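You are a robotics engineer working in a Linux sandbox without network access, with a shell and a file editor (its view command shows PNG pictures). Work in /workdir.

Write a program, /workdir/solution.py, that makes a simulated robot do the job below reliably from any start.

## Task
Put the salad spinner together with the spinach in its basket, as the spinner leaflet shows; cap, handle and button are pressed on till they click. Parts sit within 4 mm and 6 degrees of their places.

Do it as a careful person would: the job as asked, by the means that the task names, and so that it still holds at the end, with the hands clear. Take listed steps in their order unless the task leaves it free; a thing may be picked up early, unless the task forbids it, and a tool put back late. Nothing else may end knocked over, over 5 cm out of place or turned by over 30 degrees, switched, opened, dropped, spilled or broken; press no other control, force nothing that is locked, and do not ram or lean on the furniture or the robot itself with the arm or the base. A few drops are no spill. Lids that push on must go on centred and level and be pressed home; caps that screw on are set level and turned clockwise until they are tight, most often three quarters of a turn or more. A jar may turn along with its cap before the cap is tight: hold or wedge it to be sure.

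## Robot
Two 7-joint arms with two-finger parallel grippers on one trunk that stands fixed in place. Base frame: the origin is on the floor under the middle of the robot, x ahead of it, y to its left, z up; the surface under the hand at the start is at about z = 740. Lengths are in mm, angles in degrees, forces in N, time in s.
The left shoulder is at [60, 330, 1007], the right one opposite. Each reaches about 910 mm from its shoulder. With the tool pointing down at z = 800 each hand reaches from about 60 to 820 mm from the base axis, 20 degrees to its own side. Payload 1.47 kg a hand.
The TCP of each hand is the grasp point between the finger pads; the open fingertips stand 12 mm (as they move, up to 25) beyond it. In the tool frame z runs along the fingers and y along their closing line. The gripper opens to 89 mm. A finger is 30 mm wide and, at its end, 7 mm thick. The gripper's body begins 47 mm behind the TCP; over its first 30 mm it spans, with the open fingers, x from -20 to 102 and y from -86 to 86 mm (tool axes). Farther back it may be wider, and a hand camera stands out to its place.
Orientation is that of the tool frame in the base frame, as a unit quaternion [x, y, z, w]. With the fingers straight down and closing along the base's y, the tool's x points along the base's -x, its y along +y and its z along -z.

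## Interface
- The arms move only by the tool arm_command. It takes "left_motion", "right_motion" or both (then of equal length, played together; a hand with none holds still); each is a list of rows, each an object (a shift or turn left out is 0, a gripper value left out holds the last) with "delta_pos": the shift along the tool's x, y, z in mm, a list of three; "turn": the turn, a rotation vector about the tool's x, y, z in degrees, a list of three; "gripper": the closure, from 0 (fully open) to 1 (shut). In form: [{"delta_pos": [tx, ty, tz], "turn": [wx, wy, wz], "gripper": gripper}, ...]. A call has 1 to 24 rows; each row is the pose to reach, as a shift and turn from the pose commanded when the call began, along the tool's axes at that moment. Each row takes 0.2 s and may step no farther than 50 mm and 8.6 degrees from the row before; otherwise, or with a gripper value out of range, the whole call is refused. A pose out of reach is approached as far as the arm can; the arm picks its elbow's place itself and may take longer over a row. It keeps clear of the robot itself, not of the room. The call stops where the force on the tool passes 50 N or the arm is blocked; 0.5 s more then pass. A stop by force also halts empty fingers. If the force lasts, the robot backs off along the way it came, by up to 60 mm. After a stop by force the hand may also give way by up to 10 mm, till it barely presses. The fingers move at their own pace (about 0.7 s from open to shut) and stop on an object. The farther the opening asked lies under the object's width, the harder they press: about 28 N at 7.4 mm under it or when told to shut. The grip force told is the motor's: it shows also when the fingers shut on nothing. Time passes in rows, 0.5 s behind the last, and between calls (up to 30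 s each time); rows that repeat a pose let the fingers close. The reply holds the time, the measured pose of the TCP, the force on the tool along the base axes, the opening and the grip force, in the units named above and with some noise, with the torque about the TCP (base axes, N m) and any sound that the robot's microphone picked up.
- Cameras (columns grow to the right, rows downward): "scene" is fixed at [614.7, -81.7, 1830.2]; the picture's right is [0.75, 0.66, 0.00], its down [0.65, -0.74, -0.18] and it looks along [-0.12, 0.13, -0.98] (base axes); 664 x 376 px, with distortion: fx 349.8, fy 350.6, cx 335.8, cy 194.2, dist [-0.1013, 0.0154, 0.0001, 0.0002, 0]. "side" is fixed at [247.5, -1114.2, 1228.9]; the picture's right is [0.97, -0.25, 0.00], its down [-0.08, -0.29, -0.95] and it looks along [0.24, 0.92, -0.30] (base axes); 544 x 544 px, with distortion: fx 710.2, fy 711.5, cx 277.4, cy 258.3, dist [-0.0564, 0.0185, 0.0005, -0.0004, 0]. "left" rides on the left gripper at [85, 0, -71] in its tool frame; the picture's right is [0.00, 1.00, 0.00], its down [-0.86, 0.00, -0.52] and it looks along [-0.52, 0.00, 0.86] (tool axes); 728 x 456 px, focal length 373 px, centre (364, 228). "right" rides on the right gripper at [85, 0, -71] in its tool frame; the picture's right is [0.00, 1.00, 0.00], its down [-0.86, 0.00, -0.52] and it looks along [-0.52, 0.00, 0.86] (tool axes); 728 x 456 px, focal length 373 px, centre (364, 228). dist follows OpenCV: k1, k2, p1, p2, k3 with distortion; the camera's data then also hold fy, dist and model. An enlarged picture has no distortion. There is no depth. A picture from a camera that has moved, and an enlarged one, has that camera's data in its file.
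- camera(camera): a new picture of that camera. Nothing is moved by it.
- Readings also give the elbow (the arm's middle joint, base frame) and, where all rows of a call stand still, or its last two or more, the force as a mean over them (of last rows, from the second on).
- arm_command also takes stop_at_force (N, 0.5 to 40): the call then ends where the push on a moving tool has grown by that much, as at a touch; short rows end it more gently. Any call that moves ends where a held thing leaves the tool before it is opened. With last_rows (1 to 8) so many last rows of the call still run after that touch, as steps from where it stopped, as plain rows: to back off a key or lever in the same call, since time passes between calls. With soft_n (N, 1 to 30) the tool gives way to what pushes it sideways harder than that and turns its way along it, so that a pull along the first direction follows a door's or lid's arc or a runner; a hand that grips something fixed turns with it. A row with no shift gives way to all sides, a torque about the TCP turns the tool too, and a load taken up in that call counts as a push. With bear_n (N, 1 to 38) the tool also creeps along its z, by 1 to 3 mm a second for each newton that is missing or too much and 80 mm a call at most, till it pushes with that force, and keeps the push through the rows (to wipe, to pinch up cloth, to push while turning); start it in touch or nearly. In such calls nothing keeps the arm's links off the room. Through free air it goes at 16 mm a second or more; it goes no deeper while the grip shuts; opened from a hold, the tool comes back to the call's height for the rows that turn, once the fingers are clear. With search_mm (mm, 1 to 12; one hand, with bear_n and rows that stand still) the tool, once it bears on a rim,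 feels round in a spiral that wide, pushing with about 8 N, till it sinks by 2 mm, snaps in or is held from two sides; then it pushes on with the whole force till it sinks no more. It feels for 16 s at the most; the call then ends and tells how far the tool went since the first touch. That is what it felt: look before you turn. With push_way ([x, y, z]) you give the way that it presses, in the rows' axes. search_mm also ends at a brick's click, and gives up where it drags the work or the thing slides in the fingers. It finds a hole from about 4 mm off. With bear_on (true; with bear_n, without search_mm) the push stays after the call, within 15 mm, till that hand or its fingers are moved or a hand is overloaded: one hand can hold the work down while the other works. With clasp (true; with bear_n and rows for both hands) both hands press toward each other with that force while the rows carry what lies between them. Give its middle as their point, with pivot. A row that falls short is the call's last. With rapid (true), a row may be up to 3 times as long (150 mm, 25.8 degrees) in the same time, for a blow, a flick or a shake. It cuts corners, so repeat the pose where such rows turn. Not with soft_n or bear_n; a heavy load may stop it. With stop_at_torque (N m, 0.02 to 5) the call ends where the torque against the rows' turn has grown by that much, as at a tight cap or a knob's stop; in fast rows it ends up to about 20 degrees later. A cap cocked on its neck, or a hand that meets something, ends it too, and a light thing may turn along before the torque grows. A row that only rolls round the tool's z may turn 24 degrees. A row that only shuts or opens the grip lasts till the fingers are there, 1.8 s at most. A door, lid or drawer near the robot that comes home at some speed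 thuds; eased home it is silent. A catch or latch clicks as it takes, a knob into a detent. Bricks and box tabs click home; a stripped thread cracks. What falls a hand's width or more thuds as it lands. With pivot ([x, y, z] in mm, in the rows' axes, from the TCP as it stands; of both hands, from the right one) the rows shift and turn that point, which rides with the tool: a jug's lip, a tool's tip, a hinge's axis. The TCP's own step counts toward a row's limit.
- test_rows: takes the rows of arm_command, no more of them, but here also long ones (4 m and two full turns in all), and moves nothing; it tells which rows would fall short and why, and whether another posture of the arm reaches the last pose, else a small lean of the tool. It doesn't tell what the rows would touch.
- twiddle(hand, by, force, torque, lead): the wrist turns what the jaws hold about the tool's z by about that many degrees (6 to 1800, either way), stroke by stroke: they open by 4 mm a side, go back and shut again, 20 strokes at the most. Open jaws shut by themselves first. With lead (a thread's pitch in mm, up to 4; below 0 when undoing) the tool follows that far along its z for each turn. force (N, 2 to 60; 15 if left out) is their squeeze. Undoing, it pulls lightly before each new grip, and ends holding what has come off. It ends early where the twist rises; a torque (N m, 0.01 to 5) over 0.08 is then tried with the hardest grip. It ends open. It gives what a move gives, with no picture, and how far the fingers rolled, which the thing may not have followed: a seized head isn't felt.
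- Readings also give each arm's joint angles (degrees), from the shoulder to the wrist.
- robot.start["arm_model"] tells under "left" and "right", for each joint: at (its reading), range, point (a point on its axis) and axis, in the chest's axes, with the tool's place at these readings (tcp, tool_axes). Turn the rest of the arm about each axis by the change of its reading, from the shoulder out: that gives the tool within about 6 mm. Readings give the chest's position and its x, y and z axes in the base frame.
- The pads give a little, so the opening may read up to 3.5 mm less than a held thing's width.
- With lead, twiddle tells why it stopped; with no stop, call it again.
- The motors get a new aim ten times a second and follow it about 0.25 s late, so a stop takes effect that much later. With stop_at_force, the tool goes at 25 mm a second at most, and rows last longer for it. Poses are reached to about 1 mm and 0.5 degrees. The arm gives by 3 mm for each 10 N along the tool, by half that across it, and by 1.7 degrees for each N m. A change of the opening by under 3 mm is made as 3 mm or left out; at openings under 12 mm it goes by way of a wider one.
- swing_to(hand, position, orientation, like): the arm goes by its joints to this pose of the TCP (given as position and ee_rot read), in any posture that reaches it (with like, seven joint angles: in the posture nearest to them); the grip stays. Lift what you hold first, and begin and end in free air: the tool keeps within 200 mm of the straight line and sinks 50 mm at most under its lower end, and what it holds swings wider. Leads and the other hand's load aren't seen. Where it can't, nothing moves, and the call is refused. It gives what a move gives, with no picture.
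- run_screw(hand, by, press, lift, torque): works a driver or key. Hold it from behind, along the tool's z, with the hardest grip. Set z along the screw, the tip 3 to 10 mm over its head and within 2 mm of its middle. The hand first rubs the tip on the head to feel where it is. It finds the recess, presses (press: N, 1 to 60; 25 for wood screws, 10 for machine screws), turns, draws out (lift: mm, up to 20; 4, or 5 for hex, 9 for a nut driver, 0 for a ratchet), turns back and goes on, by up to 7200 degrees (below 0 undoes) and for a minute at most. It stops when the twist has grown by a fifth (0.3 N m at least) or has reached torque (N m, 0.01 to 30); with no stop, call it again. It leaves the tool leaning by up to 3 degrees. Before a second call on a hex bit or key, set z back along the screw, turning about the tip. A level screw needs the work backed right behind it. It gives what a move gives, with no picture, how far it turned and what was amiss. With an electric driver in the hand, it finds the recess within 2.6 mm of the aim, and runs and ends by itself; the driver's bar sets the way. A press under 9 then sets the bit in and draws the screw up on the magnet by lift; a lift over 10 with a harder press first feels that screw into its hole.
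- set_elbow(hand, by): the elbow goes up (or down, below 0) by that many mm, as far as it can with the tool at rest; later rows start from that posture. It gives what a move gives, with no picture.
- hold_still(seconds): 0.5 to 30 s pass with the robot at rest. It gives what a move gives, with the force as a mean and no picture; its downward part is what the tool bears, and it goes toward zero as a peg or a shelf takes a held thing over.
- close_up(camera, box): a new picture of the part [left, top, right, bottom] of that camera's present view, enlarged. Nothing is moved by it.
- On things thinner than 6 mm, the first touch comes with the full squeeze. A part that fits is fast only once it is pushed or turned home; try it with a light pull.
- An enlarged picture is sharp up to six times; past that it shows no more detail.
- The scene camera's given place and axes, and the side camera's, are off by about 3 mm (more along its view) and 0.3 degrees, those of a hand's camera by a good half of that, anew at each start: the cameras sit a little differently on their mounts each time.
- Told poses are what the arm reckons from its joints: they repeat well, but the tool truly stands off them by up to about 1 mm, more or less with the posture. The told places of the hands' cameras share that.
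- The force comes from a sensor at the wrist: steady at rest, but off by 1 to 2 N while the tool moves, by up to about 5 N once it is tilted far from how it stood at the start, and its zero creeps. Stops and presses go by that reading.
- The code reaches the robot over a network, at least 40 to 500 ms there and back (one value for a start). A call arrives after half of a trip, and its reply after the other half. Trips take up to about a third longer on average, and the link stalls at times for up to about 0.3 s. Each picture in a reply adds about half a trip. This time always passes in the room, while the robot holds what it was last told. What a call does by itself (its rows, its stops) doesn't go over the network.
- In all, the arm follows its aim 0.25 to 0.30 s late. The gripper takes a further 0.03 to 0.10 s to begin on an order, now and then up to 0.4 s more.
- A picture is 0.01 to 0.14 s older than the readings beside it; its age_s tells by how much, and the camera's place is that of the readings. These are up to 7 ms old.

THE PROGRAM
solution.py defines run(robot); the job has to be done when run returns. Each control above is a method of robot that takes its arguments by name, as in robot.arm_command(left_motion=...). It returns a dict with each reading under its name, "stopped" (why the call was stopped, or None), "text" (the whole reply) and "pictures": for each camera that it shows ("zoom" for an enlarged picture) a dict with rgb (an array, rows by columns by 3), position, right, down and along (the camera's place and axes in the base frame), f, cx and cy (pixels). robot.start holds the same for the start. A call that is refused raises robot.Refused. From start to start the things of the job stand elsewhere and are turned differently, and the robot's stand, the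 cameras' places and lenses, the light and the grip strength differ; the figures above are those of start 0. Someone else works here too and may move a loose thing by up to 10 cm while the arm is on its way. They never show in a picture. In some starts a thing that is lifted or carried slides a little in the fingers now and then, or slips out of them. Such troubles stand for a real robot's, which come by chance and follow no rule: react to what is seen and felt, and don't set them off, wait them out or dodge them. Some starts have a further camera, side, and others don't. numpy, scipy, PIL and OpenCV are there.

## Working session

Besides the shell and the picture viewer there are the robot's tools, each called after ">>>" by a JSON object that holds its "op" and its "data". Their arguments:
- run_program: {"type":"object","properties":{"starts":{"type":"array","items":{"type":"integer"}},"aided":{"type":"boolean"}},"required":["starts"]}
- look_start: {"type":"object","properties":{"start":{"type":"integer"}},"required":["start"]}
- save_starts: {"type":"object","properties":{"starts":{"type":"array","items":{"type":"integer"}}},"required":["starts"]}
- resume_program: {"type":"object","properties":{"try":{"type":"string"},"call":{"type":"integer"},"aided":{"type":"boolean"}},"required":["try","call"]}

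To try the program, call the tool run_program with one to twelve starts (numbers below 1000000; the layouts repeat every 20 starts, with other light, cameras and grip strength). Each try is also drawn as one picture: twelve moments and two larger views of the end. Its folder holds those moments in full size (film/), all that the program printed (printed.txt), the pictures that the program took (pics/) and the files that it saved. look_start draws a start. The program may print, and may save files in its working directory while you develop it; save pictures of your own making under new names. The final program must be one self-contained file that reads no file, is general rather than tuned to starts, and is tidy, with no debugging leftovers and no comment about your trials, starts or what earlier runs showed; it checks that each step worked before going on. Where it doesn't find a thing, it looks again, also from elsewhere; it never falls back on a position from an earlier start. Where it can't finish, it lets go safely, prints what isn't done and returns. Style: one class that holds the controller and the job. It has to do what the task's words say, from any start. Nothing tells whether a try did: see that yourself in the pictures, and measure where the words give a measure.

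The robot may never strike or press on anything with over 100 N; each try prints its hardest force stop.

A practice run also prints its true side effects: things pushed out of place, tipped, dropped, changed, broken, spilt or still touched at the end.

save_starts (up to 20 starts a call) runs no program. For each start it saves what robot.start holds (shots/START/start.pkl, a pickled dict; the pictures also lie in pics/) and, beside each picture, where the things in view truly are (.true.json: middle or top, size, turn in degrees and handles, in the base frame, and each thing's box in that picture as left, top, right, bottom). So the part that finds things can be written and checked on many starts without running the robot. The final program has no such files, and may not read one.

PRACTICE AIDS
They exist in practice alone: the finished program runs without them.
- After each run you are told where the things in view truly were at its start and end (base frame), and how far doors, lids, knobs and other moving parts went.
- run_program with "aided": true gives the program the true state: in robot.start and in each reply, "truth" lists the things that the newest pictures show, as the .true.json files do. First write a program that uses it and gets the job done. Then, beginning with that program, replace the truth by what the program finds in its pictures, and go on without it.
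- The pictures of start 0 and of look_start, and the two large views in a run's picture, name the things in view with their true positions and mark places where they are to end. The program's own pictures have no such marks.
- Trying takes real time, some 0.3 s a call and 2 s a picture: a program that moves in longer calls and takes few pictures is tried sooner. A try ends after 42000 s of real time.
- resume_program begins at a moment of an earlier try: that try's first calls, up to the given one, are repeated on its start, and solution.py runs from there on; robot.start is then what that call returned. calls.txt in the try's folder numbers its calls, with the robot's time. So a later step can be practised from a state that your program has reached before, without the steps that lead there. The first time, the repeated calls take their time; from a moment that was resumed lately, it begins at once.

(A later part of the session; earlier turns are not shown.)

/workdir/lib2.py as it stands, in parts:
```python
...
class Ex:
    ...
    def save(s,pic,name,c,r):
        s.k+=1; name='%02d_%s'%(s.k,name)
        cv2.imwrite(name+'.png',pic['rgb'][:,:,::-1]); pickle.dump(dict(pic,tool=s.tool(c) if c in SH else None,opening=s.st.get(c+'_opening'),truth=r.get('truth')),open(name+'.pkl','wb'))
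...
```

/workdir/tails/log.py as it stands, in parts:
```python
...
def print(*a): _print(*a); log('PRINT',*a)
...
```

>>> {"op": "run_program", "data": {"starts": [727,724,720,721,728,729,731,732,734,735]}}

```text
start 727: the program ran to its end; ended at 577 s after 375 calls; force stops 0; side effects: none; picture: runs/058_start727/film.png
truly, at the start (base frame, mm): spinner bowl middle [407.0, -25.0, 788.0], turned 169.0 degrees; spinner basket middle [502.0, 197.0, 780.0], turned -88.0 degrees; bunch of fresh spinach middle [540.0, 345.0, 764.0], turned -88.0 degrees; bunch of fresh spinach middle [472.0, 324.0, 764.0], turned -28.0 degrees; bunch of fresh spinach middle [357.0, 169.0, 764.0], turned 81.0 degrees; drive disc middle [365.0, 298.0, 765.0], turned -88.0 degrees; spinner lid middle [501.0, -248.0, 760.0], turned -90.0 degrees; small gear middle [541.0, -389.0, 752.0], turned -168.0 degrees; crank wheel middle [338.0, -215.0, 757.0], turned -143.0 degrees; axle cap middle [501.0, -411.0, 751.0], turned 165.0 degrees; crank handle middle [321.0, -267.0, 755.0], turned 101.0 degrees; brake button middle [358.0, -416.0, 759.0], turned 49.0 degrees; grey tray middle [434.0, 247.0, 745.0], turned -88.0 degrees; grey tray middle [448.0, -290.0, 745.0], turned -90.0 degrees; spinner leaflet middle [742.0, 12.0, 873.0], turned -92.0 degrees
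truly, at the end (base frame, mm): spinner bowl middle [407.0, -25.0, 788.0], turned 169.0 degrees; spinner basket middle [407.0, -25.0, 784.0], turned -88.0 degrees; bunch of fresh spinach middle [434.0, -10.0, 771.0], turned -136.0 degrees; bunch of fresh spinach middle [406.0, -57.0, 771.0], turned -76.0 degrees; bunch of fresh spinach middle [380.0, -6.0, 771.0], turned 67.0 degrees; drive disc middle [407.0, -26.0, 835.0], turned -91.0 degrees; spinner lid middle [405.0, -25.0, 846.0], turned -91.0 degrees; small gear middle [406.0, -26.0, 847.0], turned 179.0 degrees; crank wheel middle [404.0, -68.0, 853.0], turned -91.0 degrees; axle cap middle [405.0, -68.0, 861.0], turned -151.0 degrees; crank handle middle [403.0, -89.0, 871.0], turned 141.0 degrees; brake button middle [406.0, 25.0, 855.0], turned 49.0 degrees; grey tray middle [434.0, 247.0, 745.0], turned -88.0 degrees; grey tray middle [450.0, -290.0, 745.0], turned -90.0 degrees
The salad spinner is together.

start 724: the program ran to its end; ended at 940 s after 493 calls; force stops 0; side effects: none; picture: runs/058_start724/film.png
truly, at the start (base frame, mm): spinner bowl middle [642.0, -23.0, 788.0], turned -89.0 degrees; spinner basket middle [695.0, 193.0, 780.0], turned -93.0 degrees; bunch of fresh spinach middle [745.0, 337.0, 764.0], turned -93.0 degrees; bunch of fresh spinach middle [676.0, 321.0, 764.0], turned -33.0 degrees; bunch of fresh spinach middle [579.0, 181.0, 764.0], turned 79.0 degrees; drive disc middle [567.0, 304.0, 765.0], turned -93.0 degrees; spinner lid middle [701.0, -248.0, 760.0], turned -90.0 degrees; small gear middle [654.0, -413.0, 752.0], turned 164.0 degrees; crank wheel middle [533.0, -196.0, 757.0], turned -132.0 degrees; axle cap middle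 [628.0, -367.0, 751.0], turned -75.0 degrees; crank handle middle [537.0, -271.0, 755.0], turned 84.0 degrees; brake button middle [578.0, -403.0, 759.0], turned 87.0 degrees; grey tray middle [632.0, 248.0, 745.0], turned -93.0 degrees; grey tray middle [648.0, -290.0, 745.0], turned -90.0 degrees
truly, at the end (base frame, mm): spinner bowl middle [642.0, -23.0, 788.0], turned -89.0 degrees; spinner basket middle [641.0, -22.0, 784.0], turned -93.0 degrees; bunch of fresh spinach middle [640.0, -55.0, 771.0], turned -137.0 degrees; bunch of fresh spinach middle [669.0, -4.0, 771.0], turned -63.0 degrees; bunch of fresh spinach middle [612.0, -10.0, 771.0], turned 66.0 degrees; drive disc middle [642.0, -22.0, 835.0], turned -90.0 degrees; spinner lid middle [642.0, -23.0, 846.0], turned -91.0 degrees; small gear middle [641.0, -22.0, 847.0], turned -180.0 degrees; crank wheel middle [640.0, -65.0, 853.0], turned -90.0 degrees; axle cap middle [641.0, -65.0, 861.0], turned -76.0 degrees; crank handle middle [640.0, -86.0, 871.0], turned 145.0 degrees; brake button middle [642.0, 27.0, 855.0], turned 86.0 degrees; grey tray middle [632.0, 248.0, 745.0], turned -93.0 degrees; grey tray middle [648.0, -290.0, 745.0], turned -90.0 degrees; spinner leaflet middle [951.0, 52.0, 873.0], turned -86.0 degrees
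Trying again: the wheel has slipped out of the fingers.
Trying again: the wheel has slipped out of the fingers.
Trying again: the wheel must first be set down in a better pose.
The right arm keeps its posture.
Trying again: the wheel has slipped out of the fingers.
Trying again: the wheel must first be set down in a better pose.
The salad spinner is together.

start 720: the program ran to its end; ended at 610 s after 378 calls; force stops 0; side effects: none; picture: runs/058_start720/film.png
truly, at the start (base frame, mm): spinner bowl middle [584.0, 96.0, 788.0], turned -92.0 degrees; spinner basket middle [614.0, 298.0, 780.0], turned -90.0 degrees; bunch of fresh spinach middle [659.0, 424.0, 764.0], turned 21.0 degrees; bunch of fresh spinach middle [588.0, 425.0, 764.0], turned -30.0 degrees; bunch of fresh spinach middle [449.0, 229.0, 764.0], turned -46.0 degrees; drive disc middle [480.0, 402.0, 765.0], turned -90.0 degrees; spinner lid middle [601.0, -148.0, 760.0], turned -90.0 degrees; small gear middle [545.0, -300.0, 752.0], turned 61.0 degrees; crank wheel middle [459.0, -154.0, 757.0], turned -159.0 degrees; axle cap middle [655.0, -282.0, 751.0], turned 177.0 degrees; crank handle middle [411.0, -278.0, 755.0], turned -115.0 degrees; brake button middle [459.0, -322.0, 759.0], turned 1.0 degrees; grey tray middle [548.0, -190.0, 745.0], turned -90.0 degrees; grey tray middle [548.0, 350.0, 745.0], turned -90.0 degrees
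truly, at the end (base frame, mm): spinner bowl middle [584.0, 96.0, 788.0], turned -92.0 degrees; spinner basket middle [584.0, 97.0, 784.0], turned -89.0 degrees; bunch of fresh spinach middle [583.0, 66.0, 771.0], turned -8.0 degrees; bunch of fresh spinach middle [559.0, 115.0, 771.0], turned -60.0 degrees; bunch of fresh spinach middle [612.0, 111.0, 771.0], turned -44.0 degrees; drive disc middle [584.0, 96.0, 835.0], turned -90.0 degrees; spinner lid middle [584.0, 95.0, 846.0], turned -90.0 degrees; small gear middle [584.0, 96.0, 847.0], turned 90.0 degrees; crank wheel middle [584.0, 52.0, 853.0], turned -86.0 degrees; axle cap middle [584.0, 52.0, 861.0], turned -169.0 degrees; crank handle middle [585.0, 31.0, 871.0], turned -76.0 degrees; brake button middle [584.0, 145.0, 855.0], turned 1.0 degrees; grey tray middle [548.0, 350.0, 745.0], turned -90.0 degrees; grey tray middle [548.0, -190.0, 745.0], turned -90.0 degrees; spinner leaflet middle [843.0, 119.0, 873.0], turned -84.0 degrees
Trying again: the lid is no longer where it was.
The salad spinner is together.

start 721: the program ran to its end; ended at 672 s after 366 calls; force stops 0; side effects: none; picture: runs/058_start721/film.png
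truly, at the start (base frame, mm): spinner bowl middle [579.0, 27.0, 788.0], turned -76.0 degrees; spinner basket middle [649.0, 251.0, 780.0], turned -89.0 degrees; bunch of fresh spinach middle [687.0, 399.0, 764.0], turned -89.0 degrees; bunch of fresh spinach middle [620.0, 378.0, 764.0], turned -29.0 degrees; bunch of fresh spinach middle [527.0, 207.0, 764.0], turned -111.0 degrees; drive disc middle [512.0, 352.0, 765.0], turned -89.0 degrees; spinner lid middle [651.0, -198.0, 760.0], turned -90.0 degrees; small gear middle [693.0, -368.0, 752.0], turned -113.0 degrees; crank wheel middle [498.0, -132.0, 757.0], turned -132.0 degrees; axle cap middle [523.0, -267.0, 751.0], turned 145.0 degrees; crank handle middle [463.0, -258.0, 755.0], turned -117.0 degrees; brake button middle [573.0, -340.0, 759.0], turned -94.0 degrees; grey tray middle [598.0, -240.0, 745.0], turned -90.0 degrees
truly, at the end (base frame, mm): spinner bowl middle [579.0, 27.0, 788.0], turned -76.0 degrees; spinner basket middle [580.0, 26.0, 784.0], turned -89.0 degrees; bunch of fresh spinach middle [553.0, 39.0, 771.0], turned -118.0 degrees; bunch of fresh spinach middle [604.0, 48.0, 771.0], turned -60.0 degrees; bunch of fresh spinach middle [580.0, -5.0, 771.0], turned -125.0 degrees; drive disc middle [579.0, 26.0, 835.0], turned -91.0 degrees; spinner lid middle [578.0, 25.0, 846.0], turned -89.0 degrees; small gear middle [579.0, 26.0, 847.0], turned -91.0 degrees; crank wheel middle [580.0, -17.0, 853.0], turned -89.0 degrees; axle cap middle [579.0, -17.0, 861.0], turned 174.0 degrees; crank handle middle [580.0, -38.0, 871.0], turned -66.0 degrees; brake button middle [578.0, 75.0, 855.0], turned -93.0 degrees; grey tray middle [598.0, -240.0, 745.0], turned -90.0 degrees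; grey tray middle [582.0, 302.0, 745.0], turned -89.0 degrees; spinner leaflet middle [902.0, -8.0, 873.0], turned -80.0 degrees
The salad spinner is together.

start 728: the program ran to its end; ended at 677 s after 406 calls; force stops 0; side effects: none; picture: runs/058_start728/film.png
truly, at the start (base frame, mm): spinner bowl middle [565.0, 112.0, 788.0], turned -89.0 degrees; spinner basket middle [614.0, 348.0, 780.0], turned -90.0 degrees; bunch of fresh spinach middle [674.0, 520.0, 764.0], turned -17.0 degrees; bunch of fresh spinach middle [588.0, 475.0, 764.0], turned -30.0 degrees; bunch of fresh spinach middle [468.0, 330.0, 764.0], turned -77.0 degrees; drive disc middle [480.0, 452.0, 765.0], turned -90.0 degrees; spinner lid middle [597.0, -103.0, 760.0], turned -89.0 degrees; small gear middle [635.0, -220.0, 752.0], turned -57.0 degrees; crank wheel middle [451.0, -37.0, 757.0], turned 68.0 degrees; axle cap middle [547.0, -262.0, 751.0], turned -24.0 degrees; crank handle middle [464.0, -140.0, 755.0], turned 133.0 degrees; brake button middle [450.0, -276.0, 759.0], turned 58.0 degrees; grey tray middle [548.0, 400.0, 745.0], turned -90.0 degrees; grey tray middle [544.0, -146.0, 745.0], turned -89.0 degrees; spinner leaflet middle [818.0, 93.0, 873.0], turned -91.0 degrees
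truly, at the end (base frame, mm): spinner bowl middle [565.0, 112.0, 788.0], turned -89.0 degrees; spinner basket middle [565.0, 112.0, 784.0], turned -90.0 degrees; bunch of fresh spinach middle [587.0, 135.0, 771.0], turned -60.0 degrees; bunch of fresh spinach middle [535.0, 120.0, 771.0], turned -74.0 degrees; bunch of fresh spinach middle [565.0, 81.0, 771.0], turned -107.0 degrees; drive disc middle [565.0, 113.0, 835.0], turned -89.0 degrees; spinner lid middle [564.0, 112.0, 846.0], turned -91.0 degrees; small gear middle [564.0, 113.0, 847.0], turned -89.0 degrees; crank wheel middle [564.0, 70.0, 853.0], turned -90.0 degrees; axle cap middle [563.0, 70.0, 861.0], turned 5.0 degrees; crank handle middle [564.0, 49.0, 871.0], turned 143.0 degrees; brake button middle [564.0, 162.0, 855.0], turned 42.0 degrees; grey tray middle [544.0, -146.0, 745.0], turned -89.0 degrees; grey tray middle [548.0, 400.0, 745.0], turned -90.0 degrees; spinner leaflet middle [818.0, 93.0, 873.0], turned -91.0 degrees
Trying again: the spinach is no longer where it was.
Trying again: the gear has slipped out of the fingers.
The salad spinner is together.

start 729: the program ran to its end; ended at 722 s after 367 calls; force stops 0; side effects: none; picture: runs/058_start729/film.png
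truly, at the start (base frame, mm): spinner bowl middle [611.0, 84.0, 788.0], turned -95.0 degrees; spinner basket middle [714.0, 298.0, 780.0], turned -90.0 degrees; bunch of fresh spinach middle [759.0, 461.0, 764.0], turned 106.0 degrees; bunch of fresh spinach middle [688.0, 425.0, 764.0], turned -30.0 degrees; bunch of fresh spinach middle [597.0, 256.0, 764.0], turned 143.0 degrees; drive disc middle [580.0, 402.0, 765.0], turned -90.0 degrees; spinner lid middle [678.0, -142.0, 760.0], turned -88.0 degrees; small gear middle [751.0, -292.0, 752.0], turned -6.0 degrees; crank wheel middle [524.0, -110.0, 757.0], turned -48.0 degrees; axle cap middle [636.0, -289.0, 751.0], turned 121.0 degrees; crank handle middle [518.0, -200.0, 755.0], turned -53.0 degrees; brake button middle [571.0, -288.0, 759.0], turned -88.0 degrees; grey tray middle [627.0, -186.0, 745.0], turned -88.0 degrees; grey tray middle [648.0, 350.0, 745.0], turned -90.0 degrees
truly, at the end (base frame, mm): spinner bowl middle [611.0, 84.0, 788.0], turned -95.0 degrees; spinner basket middle [611.0, 83.0, 784.0], turned -90.0 degrees; bunch of fresh spinach middle [578.0, 94.0, 771.0], turned 77.0 degrees; bunch of fresh spinach middle [634.0, 105.0, 771.0], turned -61.0 degrees; bunch of fresh spinach middle [610.0, 51.0, 771.0], turned 129.0 degrees; drive disc middle [610.0, 82.0, 835.0], turned -90.0 degrees; spinner lid middle [610.0, 83.0, 846.0], turned -90.0 degrees; small gear middle [610.0, 83.0, 847.0], turned 91.0 degrees; crank wheel middle [611.0, 40.0, 853.0], turned -89.0 degrees; axle cap middle [610.0, 40.0, 861.0], turned 121.0 degrees; crank handle middle [611.0, 19.0, 871.0], turned -84.0 degrees; brake button middle [610.0, 133.0, 855.0], turned -27.0 degrees; grey tray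 middle [627.0, -186.0, 745.0], turned -88.0 degrees; grey tray middle [648.0, 350.0, 745.0], turned -90.0 degrees
The salad spinner is together.

start 731: the program ran to its end; ended at 620 s after 395 calls; force stops 0; side effects: none; picture: runs/058_start731/film.png
truly, at the start (base frame, mm): spinner bowl middle [602.0, -12.0, 788.0], turned -88.0 degrees; spinner basket middle [702.0, 202.0, 780.0], turned -88.0 degrees; bunch of fresh spinach middle [740.0, 350.0, 764.0], turned -88.0 degrees; bunch of fresh spinach middle [673.0, 328.0, 764.0], turned -28.0 degrees; bunch of fresh spinach middle [543.0, 160.0, 764.0], turned 32.0 degrees; drive disc middle [566.0, 302.0, 765.0], turned -88.0 degrees; spinner lid middle [674.0, -231.0, 760.0], turned -89.0 degrees; small gear middle [620.0, -365.0, 752.0], turned -70.0 degrees; crank wheel middle [528.0, -240.0, 757.0], turned -10.0 degrees; axle cap middle [735.0, -363.0, 751.0], turned -28.0 degrees; crank handle middle [525.0, -309.0, 755.0], turned -103.0 degrees; brake button middle [681.0, -394.0, 759.0], turned 24.0 degrees; grey tray middle [635.0, 252.0, 745.0], turned -88.0 degrees; grey tray middle [622.0, -274.0, 745.0], turned -89.0 degrees
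truly, at the end (base frame, mm): spinner bowl middle [602.0, -12.0, 788.0], turned -88.0 degrees; spinner basket middle [601.0, -12.0, 784.0], turned -89.0 degrees; bunch of fresh spinach middle [575.0, 5.0, 771.0], turned -164.0 degrees; bunch of fresh spinach middle [600.0, -43.0, 771.0], turned -76.0 degrees; bunch of fresh spinach middle [629.0, 4.0, 771.0], turned 16.0 degrees; drive disc middle [602.0, -11.0, 835.0], turned -89.0 degrees; spinner lid middle [602.0, -13.0, 846.0], turned -90.0 degrees; small gear middle [602.0, -11.0, 847.0], turned 1.0 degrees; crank wheel middle [602.0, -56.0, 853.0], turned -89.0 degrees; axle cap middle [602.0, -55.0, 861.0], turned -13.0 degrees; crank handle middle [603.0, -76.0, 871.0], turned -94.0 degrees; brake button middle [602.0, 37.0, 855.0], turned 24.0 degrees; grey tray middle [622.0, -274.0, 745.0], turned -89.0 degrees; grey tray middle [635.0, 252.0, 745.0], turned -88.0 degrees
Trying again: the spinach has slipped out of the fingers.
The salad spinner is together.

start 732: the program ran to its end; ended at 632 s after 378 calls; force stops 0; side effects: none; picture: runs/058_start732/film.png
truly, at the start (base frame, mm): spinner bowl middle [451.0, 32.0, 788.0], turned -76.0 degrees; spinner basket middle [514.0, 248.0, 780.0], turned -90.0 degrees; bunch of fresh spinach middle [628.0, 394.0, 760.0], turned -143.0 degrees; bunch of fresh spinach middle [520.0, 418.0, 764.0], turned -155.0 degrees; bunch of fresh spinach middle [353.0, 210.0, 764.0], turned 30.0 degrees; drive disc middle [380.0, 352.0, 765.0], turned -90.0 degrees; spinner lid middle [501.0, -198.0, 760.0], turned -90.0 degrees; small gear middle [545.0, -345.0, 752.0], turned 158.0 degrees; crank wheel middle [343.0, -196.0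, 757.0], turned -76.0 degrees; axle cap middle [356.0, -300.0, 751.0], turned 14.0 degrees; crank handle middle [324.0, -269.0, 755.0], turned 44.0 degrees; brake button middle [413.0, -372.0, 759.0], turned 144.0 degrees; grey tray middle [448.0, -240.0, 745.0], turned -90.0 degrees; grey tray middle [448.0, 300.0, 745.0], turned -90.0 degrees
truly, at the end (base frame, mm): spinner bowl middle [451.0, 32.0, 788.0], turned -76.0 degrees; spinner basket middle [451.0, 33.0, 784.0], turned -90.0 degrees; bunch of fresh spinach middle [424.0, 46.0, 771.0], turned 172.0 degrees; bunch of fresh spinach middle [452.0, 0.0, 771.0], turned 162.0 degrees; bunch of fresh spinach middle [478.0, 52.0, 771.0], turned 15.0 degrees; drive disc middle [451.0, 33.0, 835.0], turned -91.0 degrees; spinner lid middle [450.0, 32.0, 846.0], turned -90.0 degrees; small gear middle [451.0, 33.0, 847.0], turned 179.0 degrees; crank wheel middle [450.0, -10.0, 853.0], turned -90.0 degrees; axle cap middle [449.0, -11.0, 861.0], turned -2.0 degrees; crank handle middle [450.0, -31.0, 871.0], turned 54.0 degrees; brake button middle [450.0, 82.0, 855.0], turned 98.0 degrees; grey tray middle [448.0, 300.0, 745.0], turned -90.0 degrees; grey tray middle [448.0, -240.0, 745.0], turned -90.0 degrees; spinner leaflet middle [741.0, -27.0, 873.0], turned -90.0 degrees
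The salad spinner is together.

start 734: the program ran to its end; ended at 613 s after 389 calls; force stops 0; side effects: none; picture: runs/058_start734/film.png
truly, at the start (base frame, mm): spinner bowl middle [590.0, 38.0, 788.0], turned -1.0 degrees; spinner basket middle [714.0, 248.0, 780.0], turned -90.0 degrees; bunch of fresh spinach middle [702.0, 414.0, 764.0], turned 86.0 degrees; bunch of fresh spinach middle [830.0, 439.0, 760.0], turned 82.0 degrees; bunch of fresh spinach middle [560.0, 185.0, 764.0], turned -56.0 degrees; drive disc middle [580.0, 352.0, 765.0], turned -90.0 degrees; spinner lid middle [701.0, -198.0, 760.0], turned -90.0 degrees; small gear middle [729.0, -352.0, 752.0], turned 41.0 degrees; crank wheel middle [548.0, -160.0, 757.0], turned -50.0 degrees; axle cap middle [683.0, -366.0, 751.0], turned -21.0 degrees; crank handle middle [520.0, -326.0, 755.0], turned 127.0 degrees; brake button middle [574.0, -315.0, 759.0], turned 160.0 degrees; grey tray middle [648.0, -240.0, 745.0], turned -90.0 degrees
truly, at the end (base frame, mm): spinner bowl middle [590.0, 38.0, 788.0], turned -1.0 degrees; spinner basket middle [590.0, 37.0, 784.0], turned -90.0 degrees; bunch of fresh spinach middle [618.0, 54.0, 771.0], turned 55.0 degrees; bunch of fresh spinach middle [562.0, 65.0, 771.0], turned 34.0 degrees; bunch of fresh spinach middle [590.0, 8.0, 771.0], turned -77.0 degrees; drive disc middle [590.0, 37.0, 835.0], turned -90.0 degrees; spinner lid middle [589.0, 37.0, 846.0], turned -91.0 degrees; small gear middle [590.0, 37.0, 847.0], turned 0.0 degrees; crank wheel middle [588.0, -7.0, 853.0], turned -91.0 degrees; axle cap middle [588.0, -6.0, 861.0], turned 9.0 degrees; crank handle middle [588.0, -27.0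, 871.0], turned 143.0 degrees; brake button middle [589.0, 87.0, 855.0], turned 167.0 degrees; grey tray middle [648.0, 300.0, 745.0], turned -90.0 degrees; grey tray middle [648.0, -240.0, 745.0], turned -90.0 degrees; spinner leaflet middle [943.0, 135.0, 873.0], turned -86.0 degrees
The salad spinner is together.

start 735: the program ran to its end; ended at 635 s after 372 calls; force stops 0; side effects: none; picture: runs/058_start735/film.png
truly, at the start (base frame, mm): spinner bowl middle [458.0, 15.0, 788.0], turned -172.0 degrees; spinner basket middle [551.0, 225.0, 780.0], turned -91.0 degrees; bunch of fresh spinach middle [621.0, 360.0, 764.0], turned 58.0 degrees; bunch of fresh spinach middle [527.0, 353.0, 764.0], turned -31.0 degrees; bunch of fresh spinach middle [415.0, 216.0, 764.0], turned -164.0 degrees; drive disc middle [419.0, 331.0, 765.0], turned -91.0 degrees; spinner lid middle [551.0, -198.0, 760.0], turned -90.0 degrees; small gear middle [603.0, -340.0, 752.0], turned -90.0 degrees; crank wheel middle [398.0, -160.0, 757.0], turned -50.0 degrees; axle cap middle [412.0, -336.0, 751.0], turned 95.0 degrees; crank handle middle [367.0, -299.0, 755.0], turned -8.0 degrees; brake button middle [491.0, -354.0, 759.0], turned -48.0 degrees; grey tray middle [498.0, -240.0, 745.0], turned -90.0 degrees; grey tray middle [486.0, 278.0, 745.0], turned -91.0 degrees; spinner leaflet middle [794.0, -32.0, 873.0], turned -86.0 degrees
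truly, at the end (base frame, mm): spinner bowl middle [458.0, 15.0, 788.0], turned -172.0 degrees; spinner basket middle [459.0, 14.0, 784.0], turned -90.0 degrees; bunch of fresh spinach middle [487.0, 30.0, 771.0], turned 15.0 degrees; bunch of fresh spinach middle [459.0, -18.0, 771.0], turned -76.0 degrees; bunch of fresh spinach middle [434.0, 34.0, 771.0], turned -179.0 degrees; drive disc middle [459.0, 14.0, 835.0], turned -90.0 degrees; spinner lid middle [458.0, 14.0, 846.0], turned -90.0 degrees; small gear middle [458.0, 14.0, 847.0], turned -90.0 degrees; crank wheel middle [457.0, -29.0, 853.0], turned -90.0 degrees; axle cap middle [458.0, -29.0, 861.0], turned 95.0 degrees; crank handle middle [457.0, -50.0, 871.0], turned -69.0 degrees; brake button middle [458.0, 64.0, 855.0], turned -49.0 degrees; grey tray middle [486.0, 278.0, 745.0], turned -91.0 degrees; grey tray middle [498.0, -240.0, 745.0], turned -90.0 degrees; spinner leaflet middle [794.0, -32.0, 873.0], turned -86.0 degrees
The salad spinner is together.
```

```bash
cd /workdir; python3 -c "
from PIL import Image
im=Image.open('runs/058_start724/film.png'); print(im.size); im.thumbnail((1500,1500)); im.save('v.png')"
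```

```text
(1280, 1000)
```

View /workdir/v.png

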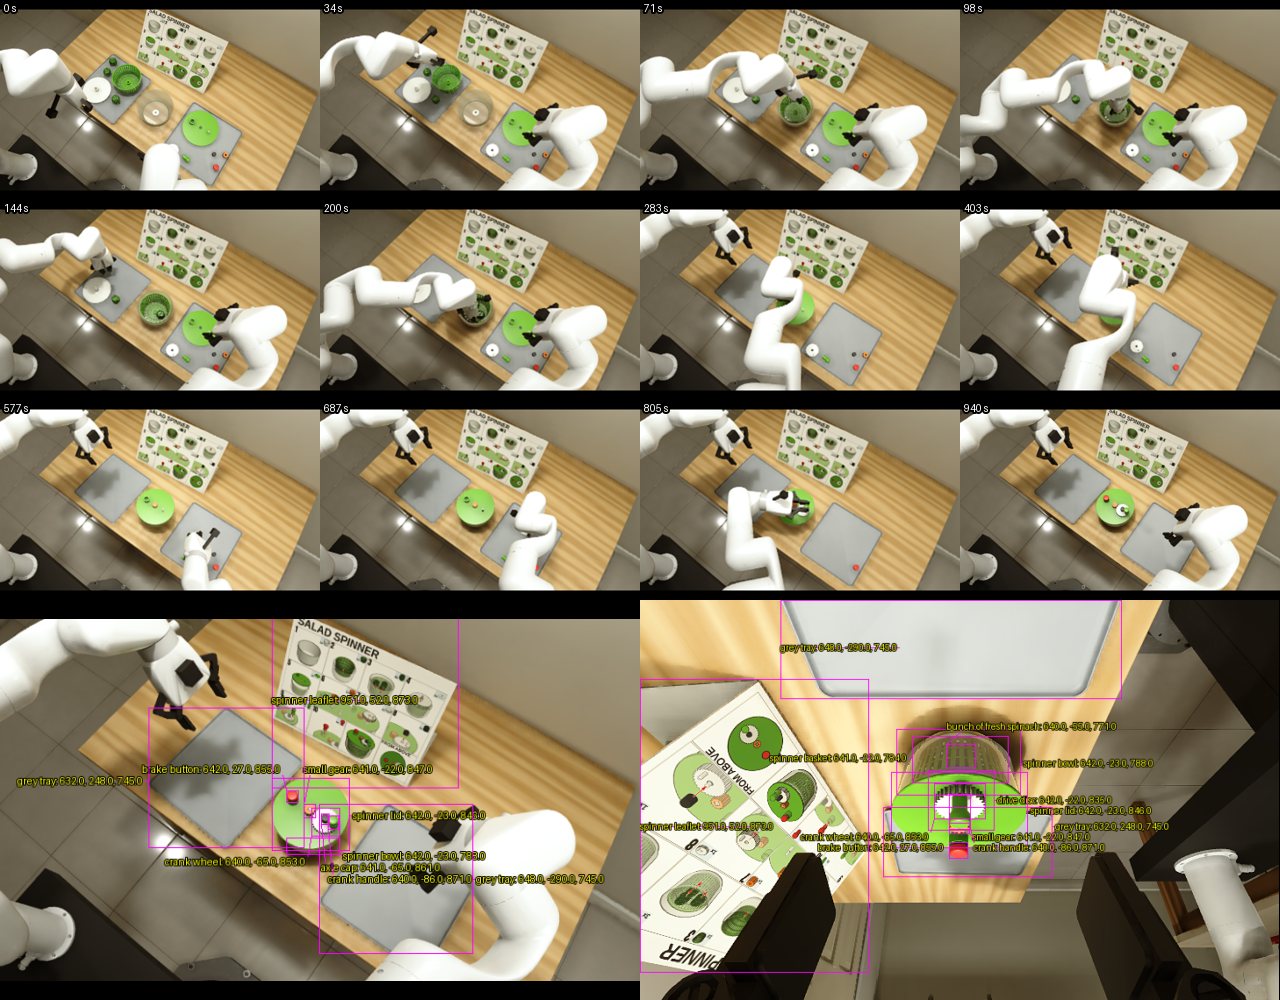

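>>> {"op": "run_program", "data": {"starts": [742,743,745,746,750,753,756,757,758,759]}}

```text
start 742: the program ran to its end; ended at 674 s after 409 calls; force stops 0; side effects: none; picture: runs/059_start742/film.png
truly, at the start (base frame, mm): spinner bowl middle [498.0, 76.0, 788.0], turned 101.0 degrees; spinner basket middle [564.0, 298.0, 780.0], turned -90.0 degrees; bunch of fresh spinach middle [680.0, 473.0, 760.0], turned -104.0 degrees; bunch of fresh spinach middle [547.0, 424.0, 764.0], turned 104.0 degrees; bunch of fresh spinach middle [442.0, 260.0, 764.0], turned 158.0 degrees; drive disc middle [430.0, 402.0, 765.0], turned -90.0 degrees; spinner lid middle [551.0, -148.0, 760.0], turned -90.0 degrees; small gear middle [494.0, -296.0, 752.0], turned -99.0 degrees; crank wheel middle [381.0, -141.0, 757.0], turned 79.0 degrees; axle cap middle [542.0, -271.0, 751.0], turned -23.0 degrees; crank handle middle [359.0, -228.0, 755.0], turned 93.0 degrees; brake button middle [417.0, -257.0, 759.0], turned -34.0 degrees; grey tray middle [498.0, -190.0, 745.0], turned -90.0 degrees; grey tray middle [498.0, 350.0, 745.0], turned -90.0 degrees; spinner leaflet middle [782.0, 34.0, 873.0], turned -92.0 degrees
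truly, at the end (base frame, mm): spinner bowl middle [498.0, 76.0, 788.0], turned 101.0 degrees; spinner basket middle [499.0, 76.0, 784.0], turned -90.0 degrees; bunch of fresh spinach middle [472.0, 88.0, 771.0], turned -149.0 degrees; bunch of fresh spinach middle [499.0, 44.0, 771.0], turned 54.0 degrees; bunch of fresh spinach middle [524.0, 97.0, 771.0], turned 144.0 degrees; drive disc middle [499.0, 75.0, 835.0], turned -90.0 degrees; spinner lid middle [498.0, 74.0, 846.0], turned -91.0 degrees; small gear middle [499.0, 75.0, 847.0], turned -91.0 degrees; crank wheel middle [497.0, 31.0, 853.0], turned -91.0 degrees; axle cap middle [497.0, 32.0, 861.0], turned 6.0 degrees; crank handle middle [496.0, 11.0, 871.0], turned 118.0 degrees; brake button middle [499.0, 124.0, 855.0], turned -33.0 degrees; grey tray middle [499.0, -184.0, 745.0], turned -88.0 degrees; grey tray middle [498.0, 350.0, 745.0], turned -90.0 degrees; spinner leaflet middle [782.0, 34.0, 873.0], turned -92.0 degrees
Trying again: the lid is no longer where it was.
Trying again: the wheel has slipped out of the fingers.
The salad spinner is together.

start 743: the program ran to its end; ended at 786 s after 425 calls; force stops 0; side effects: none; picture: runs/059_start743/film.png
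truly, at the start (base frame, mm): spinner bowl middle [620.0, 25.0, 788.0], turned -95.0 degrees; spinner basket middle [651.0, 256.0, 780.0], turned -85.0 degrees; bunch of fresh spinach middle [681.0, 406.0, 764.0], turned -85.0 degrees; bunch of fresh spinach middle [615.0, 381.0, 764.0], turned -25.0 degrees; bunch of fresh spinach middle [528.0, 210.0, 764.0], turned 118.0 degrees; drive disc middle [509.0, 349.0, 765.0], turned -85.0 degrees; spinner lid middle [651.0, -198.0, 760.0], turned -90.0 degrees; small gear middle [587.0, -338.0, 752.0], turned -128.0 degrees; crank wheel middle [491.0, -133.0, 757.0], turned -120.0 degrees; axle cap middle [633.0, -340.0, 751.0], turned -90.0 degrees; crank handle middle [532.0, -249.0, 755.0], turned -153.0 degrees; brake button middle [681.0, -348.0, 759.0], turned 99.0 degrees; grey tray middle [598.0, -240.0, 745.0], turned -90.0 degrees; grey tray middle [581.0, 303.0, 745.0], turned -85.0 degrees
truly, at the end (base frame, mm): spinner bowl middle [620.0, 26.0, 788.0], turned -95.0 degrees; spinner basket middle [619.0, 27.0, 784.0], turned -77.0 degrees; bunch of fresh spinach middle [649.0, 43.0, 771.0], turned -115.0 degrees; bunch of fresh spinach middle [593.0, 46.0, 771.0], turned -42.0 degrees; bunch of fresh spinach middle [620.0, -5.0, 771.0], turned 104.0 degrees; drive disc middle [620.0, 26.0, 835.0], turned -90.0 degrees; spinner lid middle [619.0, 27.0, 846.0], turned -90.0 degrees; small gear middle [620.0, 26.0, 847.0], turned -90.0 degrees; crank wheel middle [619.0, -16.0, 853.0], turned -88.0 degrees; axle cap middle [619.0, -16.0, 861.0], turned -15.0 degrees; crank handle middle [620.0, -37.0, 871.0], turned -50.0 degrees; brake button middle [619.0, 77.0, 855.0], turned 99.0 degrees; grey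 tray middle [598.0, -240.0, 745.0], turned -90.0 degrees; grey tray middle [581.0, 303.0, 745.0], turned -85.0 degrees; spinner leaflet middle [878.0, 135.0, 873.0], turned -86.0 degrees
Trying again: the basket does not go onto its seat.
Trying again: the lid has slipped out of the fingers.
Trying again: the wheel has slipped out of the fingers.
The salad spinner is together.

start 745: the program ran to its end; ended at 642 s after 411 calls; force stops 0; side effects: none; picture: runs/059_start745/film.png
truly, at the start (base frame, mm): spinner bowl middle [643.0, 36.0, 788.0], turned -94.0 degrees; spinner basket middle [708.0, 248.0, 780.0], turned -91.0 degrees; bunch of fresh spinach middle [776.0, 363.0, 764.0], turned -133.0 degrees; bunch of fresh spinach middle [684.0, 375.0, 764.0], turned -31.0 degrees; bunch of fresh spinach middle [526.0, 204.0, 764.0], turned -87.0 degrees; drive disc middle [576.0, 353.0, 765.0], turned -91.0 degrees; spinner lid middle [701.0, -198.0, 760.0], turned -90.0 degrees; small gear middle [706.0, -322.0, 752.0], turned -80.0 degrees; crank wheel middle [528.0, -136.0, 757.0], turned 105.0 degrees; axle cap middle [576.0, -307.0, 751.0], turned -48.0 degrees; crank handle middle [536.0, -295.0, 755.0], turned 78.0 degrees; brake button middle [626.0, -317.0, 759.0], turned 115.0 degrees; grey tray middle [643.0, 300.0, 745.0], turned -91.0 degrees
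truly, at the end (base frame, mm): spinner bowl middle [643.0, 36.0, 788.0], turned -94.0 degrees; spinner basket middle [643.0, 37.0, 784.0], turned -90.0 degrees; bunch of fresh spinach middle [608.0, 47.0, 771.0], turned -144.0 degrees; bunch of fresh spinach middle [667.0, 58.0, 771.0], turned -59.0 degrees; bunch of fresh spinach middle [642.0, 5.0, 771.0], turned -106.0 degrees; drive disc middle [643.0, 36.0, 835.0], turned -90.0 degrees; spinner lid middle [642.0, 34.0, 846.0], turned -91.0 degrees; small gear middle [643.0, 36.0, 847.0], turned -90.0 degrees; crank wheel middle [642.0, -9.0, 853.0], turned -88.0 degrees; axle cap middle [642.0, -8.0, 861.0], turned -130.0 degrees; crank handle middle [643.0, -29.0, 871.0], turned 158.0 degrees; brake button middle [643.0, 84.0, 855.0], turned 145.0 degrees; grey tray middle [648.0, -240.0, 745.0], turned -90.0 degrees; grey tray middle [643.0, 300.0, 745.0], turned -91.0 degrees; spinner leaflet middle [949.0, -26.0, 873.0], turned -89.0 degrees
Trying again: the disc has slipped out of the fingers.
Trying again: the disc does not go onto its seat.
The salad spinner is together.

start 746: the program ran to its end; ended at 583 s after 384 calls; force stops 0; side effects: none; picture: runs/059_start746/film.png
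truly, at the start (base frame, mm): spinner bowl middle [494.0, -16.0, 788.0], turned -108.0 degrees; spinner basket middle [614.0, 198.0, 780.0], turned -90.0 degrees; bunch of fresh spinach middle [656.0, 345.0, 764.0], turned -90.0 degrees; bunch of fresh spinach middle [588.0, 325.0, 764.0], turned -30.0 degrees; bunch of fresh spinach middle [442.0, 137.0, 764.0], turned -141.0 degrees; drive disc middle [480.0, 302.0, 765.0], turned -90.0 degrees; spinner lid middle [601.0, -248.0, 760.0], turned -90.0 degrees; small gear middle [545.0, -418.0, 752.0], turned 115.0 degrees; crank wheel middle [466.0, -207.0, 757.0], turned -169.0 degrees; axle cap middle [489.0, -330.0, 751.0], turned -13.0 degrees; crank handle middle [434.0, -328.0, 755.0], turned -163.0 degrees; brake button middle [488.0, -378.0, 759.0], turned 105.0 degrees; grey tray middle [548.0, 250.0, 745.0], turned -90.0 degrees; grey tray middle [548.0, -290.0, 745.0], turned -90.0 degrees
truly, at the end (base frame, mm): spinner bowl middle [494.0, -16.0, 788.0], turned -109.0 degrees; spinner basket middle [495.0, -16.0, 784.0], turned -89.0 degrees; bunch of fresh spinach middle [468.0, 3.0, 771.0], turned -135.0 degrees; bunch of fresh spinach middle [495.0, -47.0, 771.0], turned -75.0 degrees; bunch of fresh spinach middle [522.0, 0.0, 771.0], turned -171.0 degrees; drive disc middle [494.0, -16.0, 835.0], turned -90.0 degrees; spinner lid middle [493.0, -16.0, 846.0], turned -92.0 degrees; small gear middle [494.0, -16.0, 847.0], turned -179.0 degrees; crank wheel middle [491.0, -60.0, 853.0], turned -92.0 degrees; axle cap middle [492.0, -59.0, 861.0], turned 16.0 degrees; crank handle middle [491.0, -80.0, 871.0], turned 144.0 degrees; brake button middle [494.0, 33.0, 855.0], turned 104.0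 degrees; grey tray middle [548.0, 250.0, 745.0], turned -90.0 degrees; grey tray middle [549.0, -290.0, 745.0], turned -90.0 degrees; spinner leaflet middle [817.0, 67.0, 873.0], turned -91.0 degrees
Trying again: the gear has slipped out of the fingers.
The salad spinner is together.

start 750: the program ran to its end; ended at 789 s after 472 calls; force stops 0; side effects: none; picture: runs/059_start750/film.png
truly, at the start (base frame, mm): spinner bowl middle [571.0, -12.0, 788.0], turned -82.0 degrees; spinner basket middle [609.0, 197.0, 780.0], turned -90.0 degrees; bunch of fresh spinach middle [651.0, 372.0, 764.0], turned 127.0 degrees; bunch of fresh spinach middle [583.0, 324.0, 764.0], turned -30.0 degrees; bunch of fresh spinach middle [475.0, 170.0, 764.0], turned -142.0 degrees; drive disc middle [475.0, 301.0, 765.0], turned -90.0 degrees; spinner lid middle [601.0, -248.0, 760.0], turned -90.0 degrees; small gear middle [534.0, -393.0, 752.0], turned -147.0 degrees; crank wheel middle [448.0, -210.0, 757.0], turned -50.0 degrees; axle cap middle [583.0, -390.0, 751.0], turned -90.0 degrees; crank handle middle [434.0, -358.0, 755.0], turned 0.0 degrees; brake button middle [664.0, -422.0, 759.0], turned 132.0 degrees; grey tray middle [543.0, 249.0, 745.0], turned -90.0 degrees; grey tray middle [548.0, -290.0, 745.0], turned -90.0 degrees
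truly, at the end (base frame, mm): spinner bowl middle [571.0, -12.0, 788.0], turned -82.0 degrees; spinner basket middle [570.0, -12.0, 784.0], turned -90.0 degrees; bunch of fresh spinach middle [541.0, 3.0, 771.0], turned 82.0 degrees; bunch of fresh spinach middle [595.0, 10.0, 771.0], turned -60.0 degrees; bunch of fresh spinach middle [570.0, -45.0, 771.0], turned -163.0 degrees; drive disc middle [571.0, -12.0, 835.0], turned -90.0 degrees; spinner lid middle [569.0, -13.0, 846.0], turned -90.0 degrees; small gear middle [571.0, -12.0, 847.0], turned -90.0 degrees; crank wheel middle [569.0, -55.0, 853.0], turned -91.0 degrees; axle cap middle [569.0, -55.0, 861.0], turned -61.0 degrees; crank handle middle [569.0, -76.0, 871.0], turned -70.0 degrees; brake button middle [570.0, 37.0, 855.0], turned -81.0 degrees; grey tray middle [543.0, 249.0, 745.0], turned -90.0 degrees; grey tray middle [548.0, -290.0, 745.0], turned -90.0 degrees; spinner leaflet middle [841.0, 29.0, 873.0], turned -93.0 degrees
Trying again: the gear is no longer where it was.
Trying again: the button has slipped out of the fingers.
Trying again: the button must first be set down in a better pose.
Trying again: the button has slipped out of the fingers.
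Trying again: the button must first be set down in a better pose.
The salad spinner is together.

start 753: the program ran to its end; ended at 609 s after 380 calls; force stops 0; side effects: none; picture: runs/059_start753/film.png
truly, at the start (base frame, mm): spinner bowl middle [632.0, 31.0, 788.0], turned 168.0 degrees; spinner basket middle [648.0, 253.0, 780.0], turned -88.0 degrees; bunch of fresh spinach middle [695.0, 365.0, 764.0], turned 98.0 degrees; bunch of fresh spinach middle [618.0, 379.0, 764.0], turned -28.0 degrees; bunch of fresh spinach middle [488.0, 210.0, 764.0], turned 32.0 degrees; drive disc middle [511.0, 353.0, 765.0], turned -88.0 degrees; spinner lid middle [651.0, -198.0, 760.0], turned -90.0 degrees; small gear middle [703.0, -340.0, 752.0], turned -90.0 degrees; crank wheel middle [498.0, -160.0, 757.0], turned -50.0 degrees; axle cap middle [658.0, -319.0, 751.0], turned -128.0 degrees; crank handle middle [532.0, -249.0, 755.0], turned -161.0 degrees; brake button middle [591.0, -319.0, 759.0], turned 108.0 degrees; grey tray middle [580.0, 303.0, 745.0], turned -88.0 degrees; grey tray middle [598.0, -240.0, 745.0], turned -90.0 degrees
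truly, at the end (base frame, mm): spinner bowl middle [632.0, 31.0, 788.0], turned 168.0 degrees; spinner basket middle [633.0, 31.0, 784.0], turned -82.0 degrees; bunch of fresh spinach middle [605.0, 51.0, 771.0], turned 82.0 degrees; bunch of fresh spinach middle [660.0, 47.0, 771.0], turned -58.0 degrees; bunch of fresh spinach middle [633.0, 1.0, 771.0], turned 14.0 degrees; drive disc middle [632.0, 31.0, 835.0], turned -90.0 degrees; spinner lid middle [631.0, 30.0, 846.0], turned -91.0 degrees; small gear middle [632.0, 31.0, 847.0], turned -91.0 degrees; crank wheel middle [630.0, -13.0, 853.0], turned -90.0 degrees; axle cap middle [630.0, -12.0, 861.0], turned -114.0 degrees; crank handle middle [630.0, -33.0, 871.0], turned -54.0 degrees; brake button middle [631.0, 80.0, 855.0], turned 108.0 degrees; grey tray middle [598.0, -240.0, 745.0], turned -90.0 degrees; grey tray middle [580.0, 303.0, 745.0], turned -88.0 degrees; spinner leaflet middle [886.0, -26.0, 873.0], turned -84.0 degrees
Trying again: the spinach is no longer where it was.
The salad spinner is together.

start 756: the program ran to its end; ended at 631 s after 379 calls; force stops 0; side effects: none; picture: runs/059_start756/film.png
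truly, at the start (base frame, mm): spinner bowl middle [461.0, 37.0, 788.0], turned 8.0 degrees; spinner basket middle [505.0, 251.0, 780.0], turned -89.0 degrees; bunch of fresh spinach middle [488.0, 378.0, 764.0], turned 2.0 degrees; bunch of fresh spinach middle [621.0, 413.0, 760.0], turned -136.0 degrees; bunch of fresh spinach middle [379.0, 215.0, 764.0], turned 13.0 degrees; drive disc middle [369.0, 352.0, 765.0], turned -89.0 degrees; spinner lid middle [501.0, -198.0, 760.0], turned -90.0 degrees; small gear middle [472.0, -334.0, 752.0], turned -102.0 degrees; crank wheel middle [359.0, -151.0, 757.0], turned 139.0 degrees; axle cap middle [373.0, -329.0, 751.0], turned 175.0 degrees; crank handle middle [383.0, -233.0, 755.0], turned 59.0 degrees; brake button middle [429.0, -361.0, 759.0], turned -116.0 degrees; grey tray middle [448.0, -240.0, 745.0], turned -90.0 degrees; grey tray middle [438.0, 301.0, 745.0], turned -89.0 degrees; spinner leaflet middle [746.0, 50.0, 873.0], turned -93.0 degrees
truly, at the end (base frame, mm): spinner bowl middle [461.0, 37.0, 788.0], turned 8.0 degrees; spinner basket middle [461.0, 37.0, 784.0], turned -91.0 degrees; bunch of fresh spinach middle [462.0, 6.0, 771.0], turned -44.0 degrees; bunch of fresh spinach middle [436.0, 54.0, 771.0], turned 179.0 degrees; bunch of fresh spinach middle [486.0, 58.0, 771.0], turned -1.0 degrees; drive disc middle [462.0, 37.0, 835.0], turned -91.0 degrees; spinner lid middle [460.0, 37.0, 846.0], turned -90.0 degrees; small gear middle [461.0, 37.0, 847.0], turned -91.0 degrees; crank wheel middle [459.0, -6.0, 853.0], turned -90.0 degrees; axle cap middle [460.0, -5.0, 861.0], turned -137.0 degrees; crank handle middle [459.0, -26.0, 871.0], turned 129.0 degrees; brake button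 middle [460.0, 87.0, 855.0], turned -117.0 degrees; grey tray middle [450.0, -241.0, 745.0], turned -90.0 degrees; grey tray middle [438.0, 301.0, 745.0], turned -89.0 degrees; spinner leaflet middle [746.0, 50.0, 873.0], turned -93.0 degrees
The salad spinner is together.

start 757: the program ran to its end; ended at 663 s after 387 calls; force stops 0; side effects: none; picture: runs/059_start757/film.png
truly, at the start (base frame, mm): spinner bowl middle [429.0, 81.0, 788.0], turned -75.0 degrees; spinner basket middle [564.0, 298.0, 780.0], turned -90.0 degrees; bunch of fresh spinach middle [675.0, 489.0, 760.0], turned -160.0 degrees; bunch of fresh spinach middle [577.0, 474.0, 764.0], turned -142.0 degrees; bunch of fresh spinach middle [403.0, 260.0, 764.0], turned 30.0 degrees; drive disc middle [430.0, 402.0, 765.0], turned -90.0 degrees; spinner lid middle [535.0, -152.0, 760.0], turned -91.0 degrees; small gear middle [584.0, -295.0, 752.0], turned -91.0 degrees; crank wheel middle [383.0, -112.0, 757.0], turned -51.0 degrees; axle cap middle [529.0, -273.0, 751.0], turned -122.0 degrees; crank handle middle [345.0, -187.0, 755.0], turned 66.0 degrees; brake button middle [458.0, -273.0, 759.0], turned -116.0 degrees; grey tray middle [481.0, -193.0, 745.0], turned -91.0 degrees; grey tray middle [498.0, 350.0, 745.0], turned -90.0 degrees
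truly, at the end (base frame, mm): spinner bowl middle [429.0, 80.0, 788.0], turned -75.0 degrees; spinner basket middle [430.0, 80.0, 784.0], turned -90.0 degrees; bunch of fresh spinach middle [399.0, 91.0, 771.0], turned 154.0 degrees; bunch of fresh spinach middle [430.0, 50.0, 771.0], turned 174.0 degrees; bunch of fresh spinach middle [453.0, 104.0, 771.0], turned 14.0 degrees; drive disc middle [431.0, 79.0, 835.0], turned -91.0 degrees; spinner lid middle [429.0, 79.0, 846.0], turned -90.0 degrees; small gear middle [430.0, 79.0, 847.0], turned -91.0 degrees; crank wheel middle [429.0, 37.0, 853.0], turned -90.0 degrees; axle cap middle [429.0, 36.0, 861.0], turned -78.0 degrees; crank handle middle [429.0, 16.0, 871.0], turned 125.0 degrees; brake button middle [429.0, 129.0, 855.0], turned -117.0 degrees; grey tray middle [480.0, -193.0, 745.0], turned -91.0 degrees; grey tray middle [498.0, 350.0, 745.0], turned -90.0 degrees
Trying again: the spinach is no longer where it was.
The salad spinner is together.

start 758: the program ran to its end; ended at 689 s after 391 calls; force stops 0; side effects: none; picture: runs/059_start758/film.png
truly, at the start (base frame, mm): spinner bowl middle [609.0, -67.0, 788.0], turned 6.0 degrees; spinner basket middle [714.0, 148.0, 780.0], turned -90.0 degrees; bunch of fresh spinach middle [822.0, 353.0, 760.0], turned -165.0 degrees; bunch of fresh spinach middle [756.0, 292.0, 764.0], turned -69.0 degrees; bunch of fresh spinach middle [553.0, 110.0, 764.0], turned 30.0 degrees; drive disc middle [580.0, 252.0, 765.0], turned -90.0 degrees; spinner lid middle [701.0, -298.0, 760.0], turned -90.0 degrees; small gear middle [753.0, -440.0, 752.0], turned -90.0 degrees; crank wheel middle [528.0, -243.0, 757.0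], turned -112.0 degrees; axle cap middle [639.0, -459.0, 751.0], turned -17.0 degrees; crank handle middle [522.0, -330.0, 755.0], turned 145.0 degrees; brake button middle [701.0, -426.0, 759.0], turned 50.0 degrees; grey tray middle [648.0, -340.0, 745.0], turned -90.0 degrees; grey tray middle [648.0, 200.0, 745.0], turned -90.0 degrees
truly, at the end (base frame, mm): spinner bowl middle [609.0, -67.0, 788.0], turned 6.0 degrees; spinner basket middle [609.0, -66.0, 784.0], turned -90.0 degrees; bunch of fresh spinach middle [580.0, -42.0, 771.0], turned 151.0 degrees; bunch of fresh spinach middle [635.0, -50.0, 771.0], turned -100.0 degrees; bunch of fresh spinach middle [605.0, -96.0, 771.0], turned 16.0 degrees; drive disc middle [610.0, -67.0, 835.0], turned -89.0 degrees; spinner lid middle [608.0, -68.0, 846.0], turned -81.0 degrees; small gear middle [610.0, -68.0, 847.0], turned -176.0 degrees; crank wheel middle [614.0, -110.0, 853.0], turned -81.0 degrees; axle cap middle [615.0, -110.0, 861.0], turned 8.0 degrees; crank handle middle [618.0, -130.0, 871.0], turned 104.0 degrees; brake button middle [601.0, -18.0, 855.0], turned 44.0 degrees; grey tray middle [648.0, 200.0, 745.0], turned -90.0 degrees; grey tray middle [648.0, -340.0, 745.0], turned -90.0 degrees
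Trying again: the gear does not go onto its seat.
The salad spinner is together.

start 759: the simulator could not run this start; take another
```

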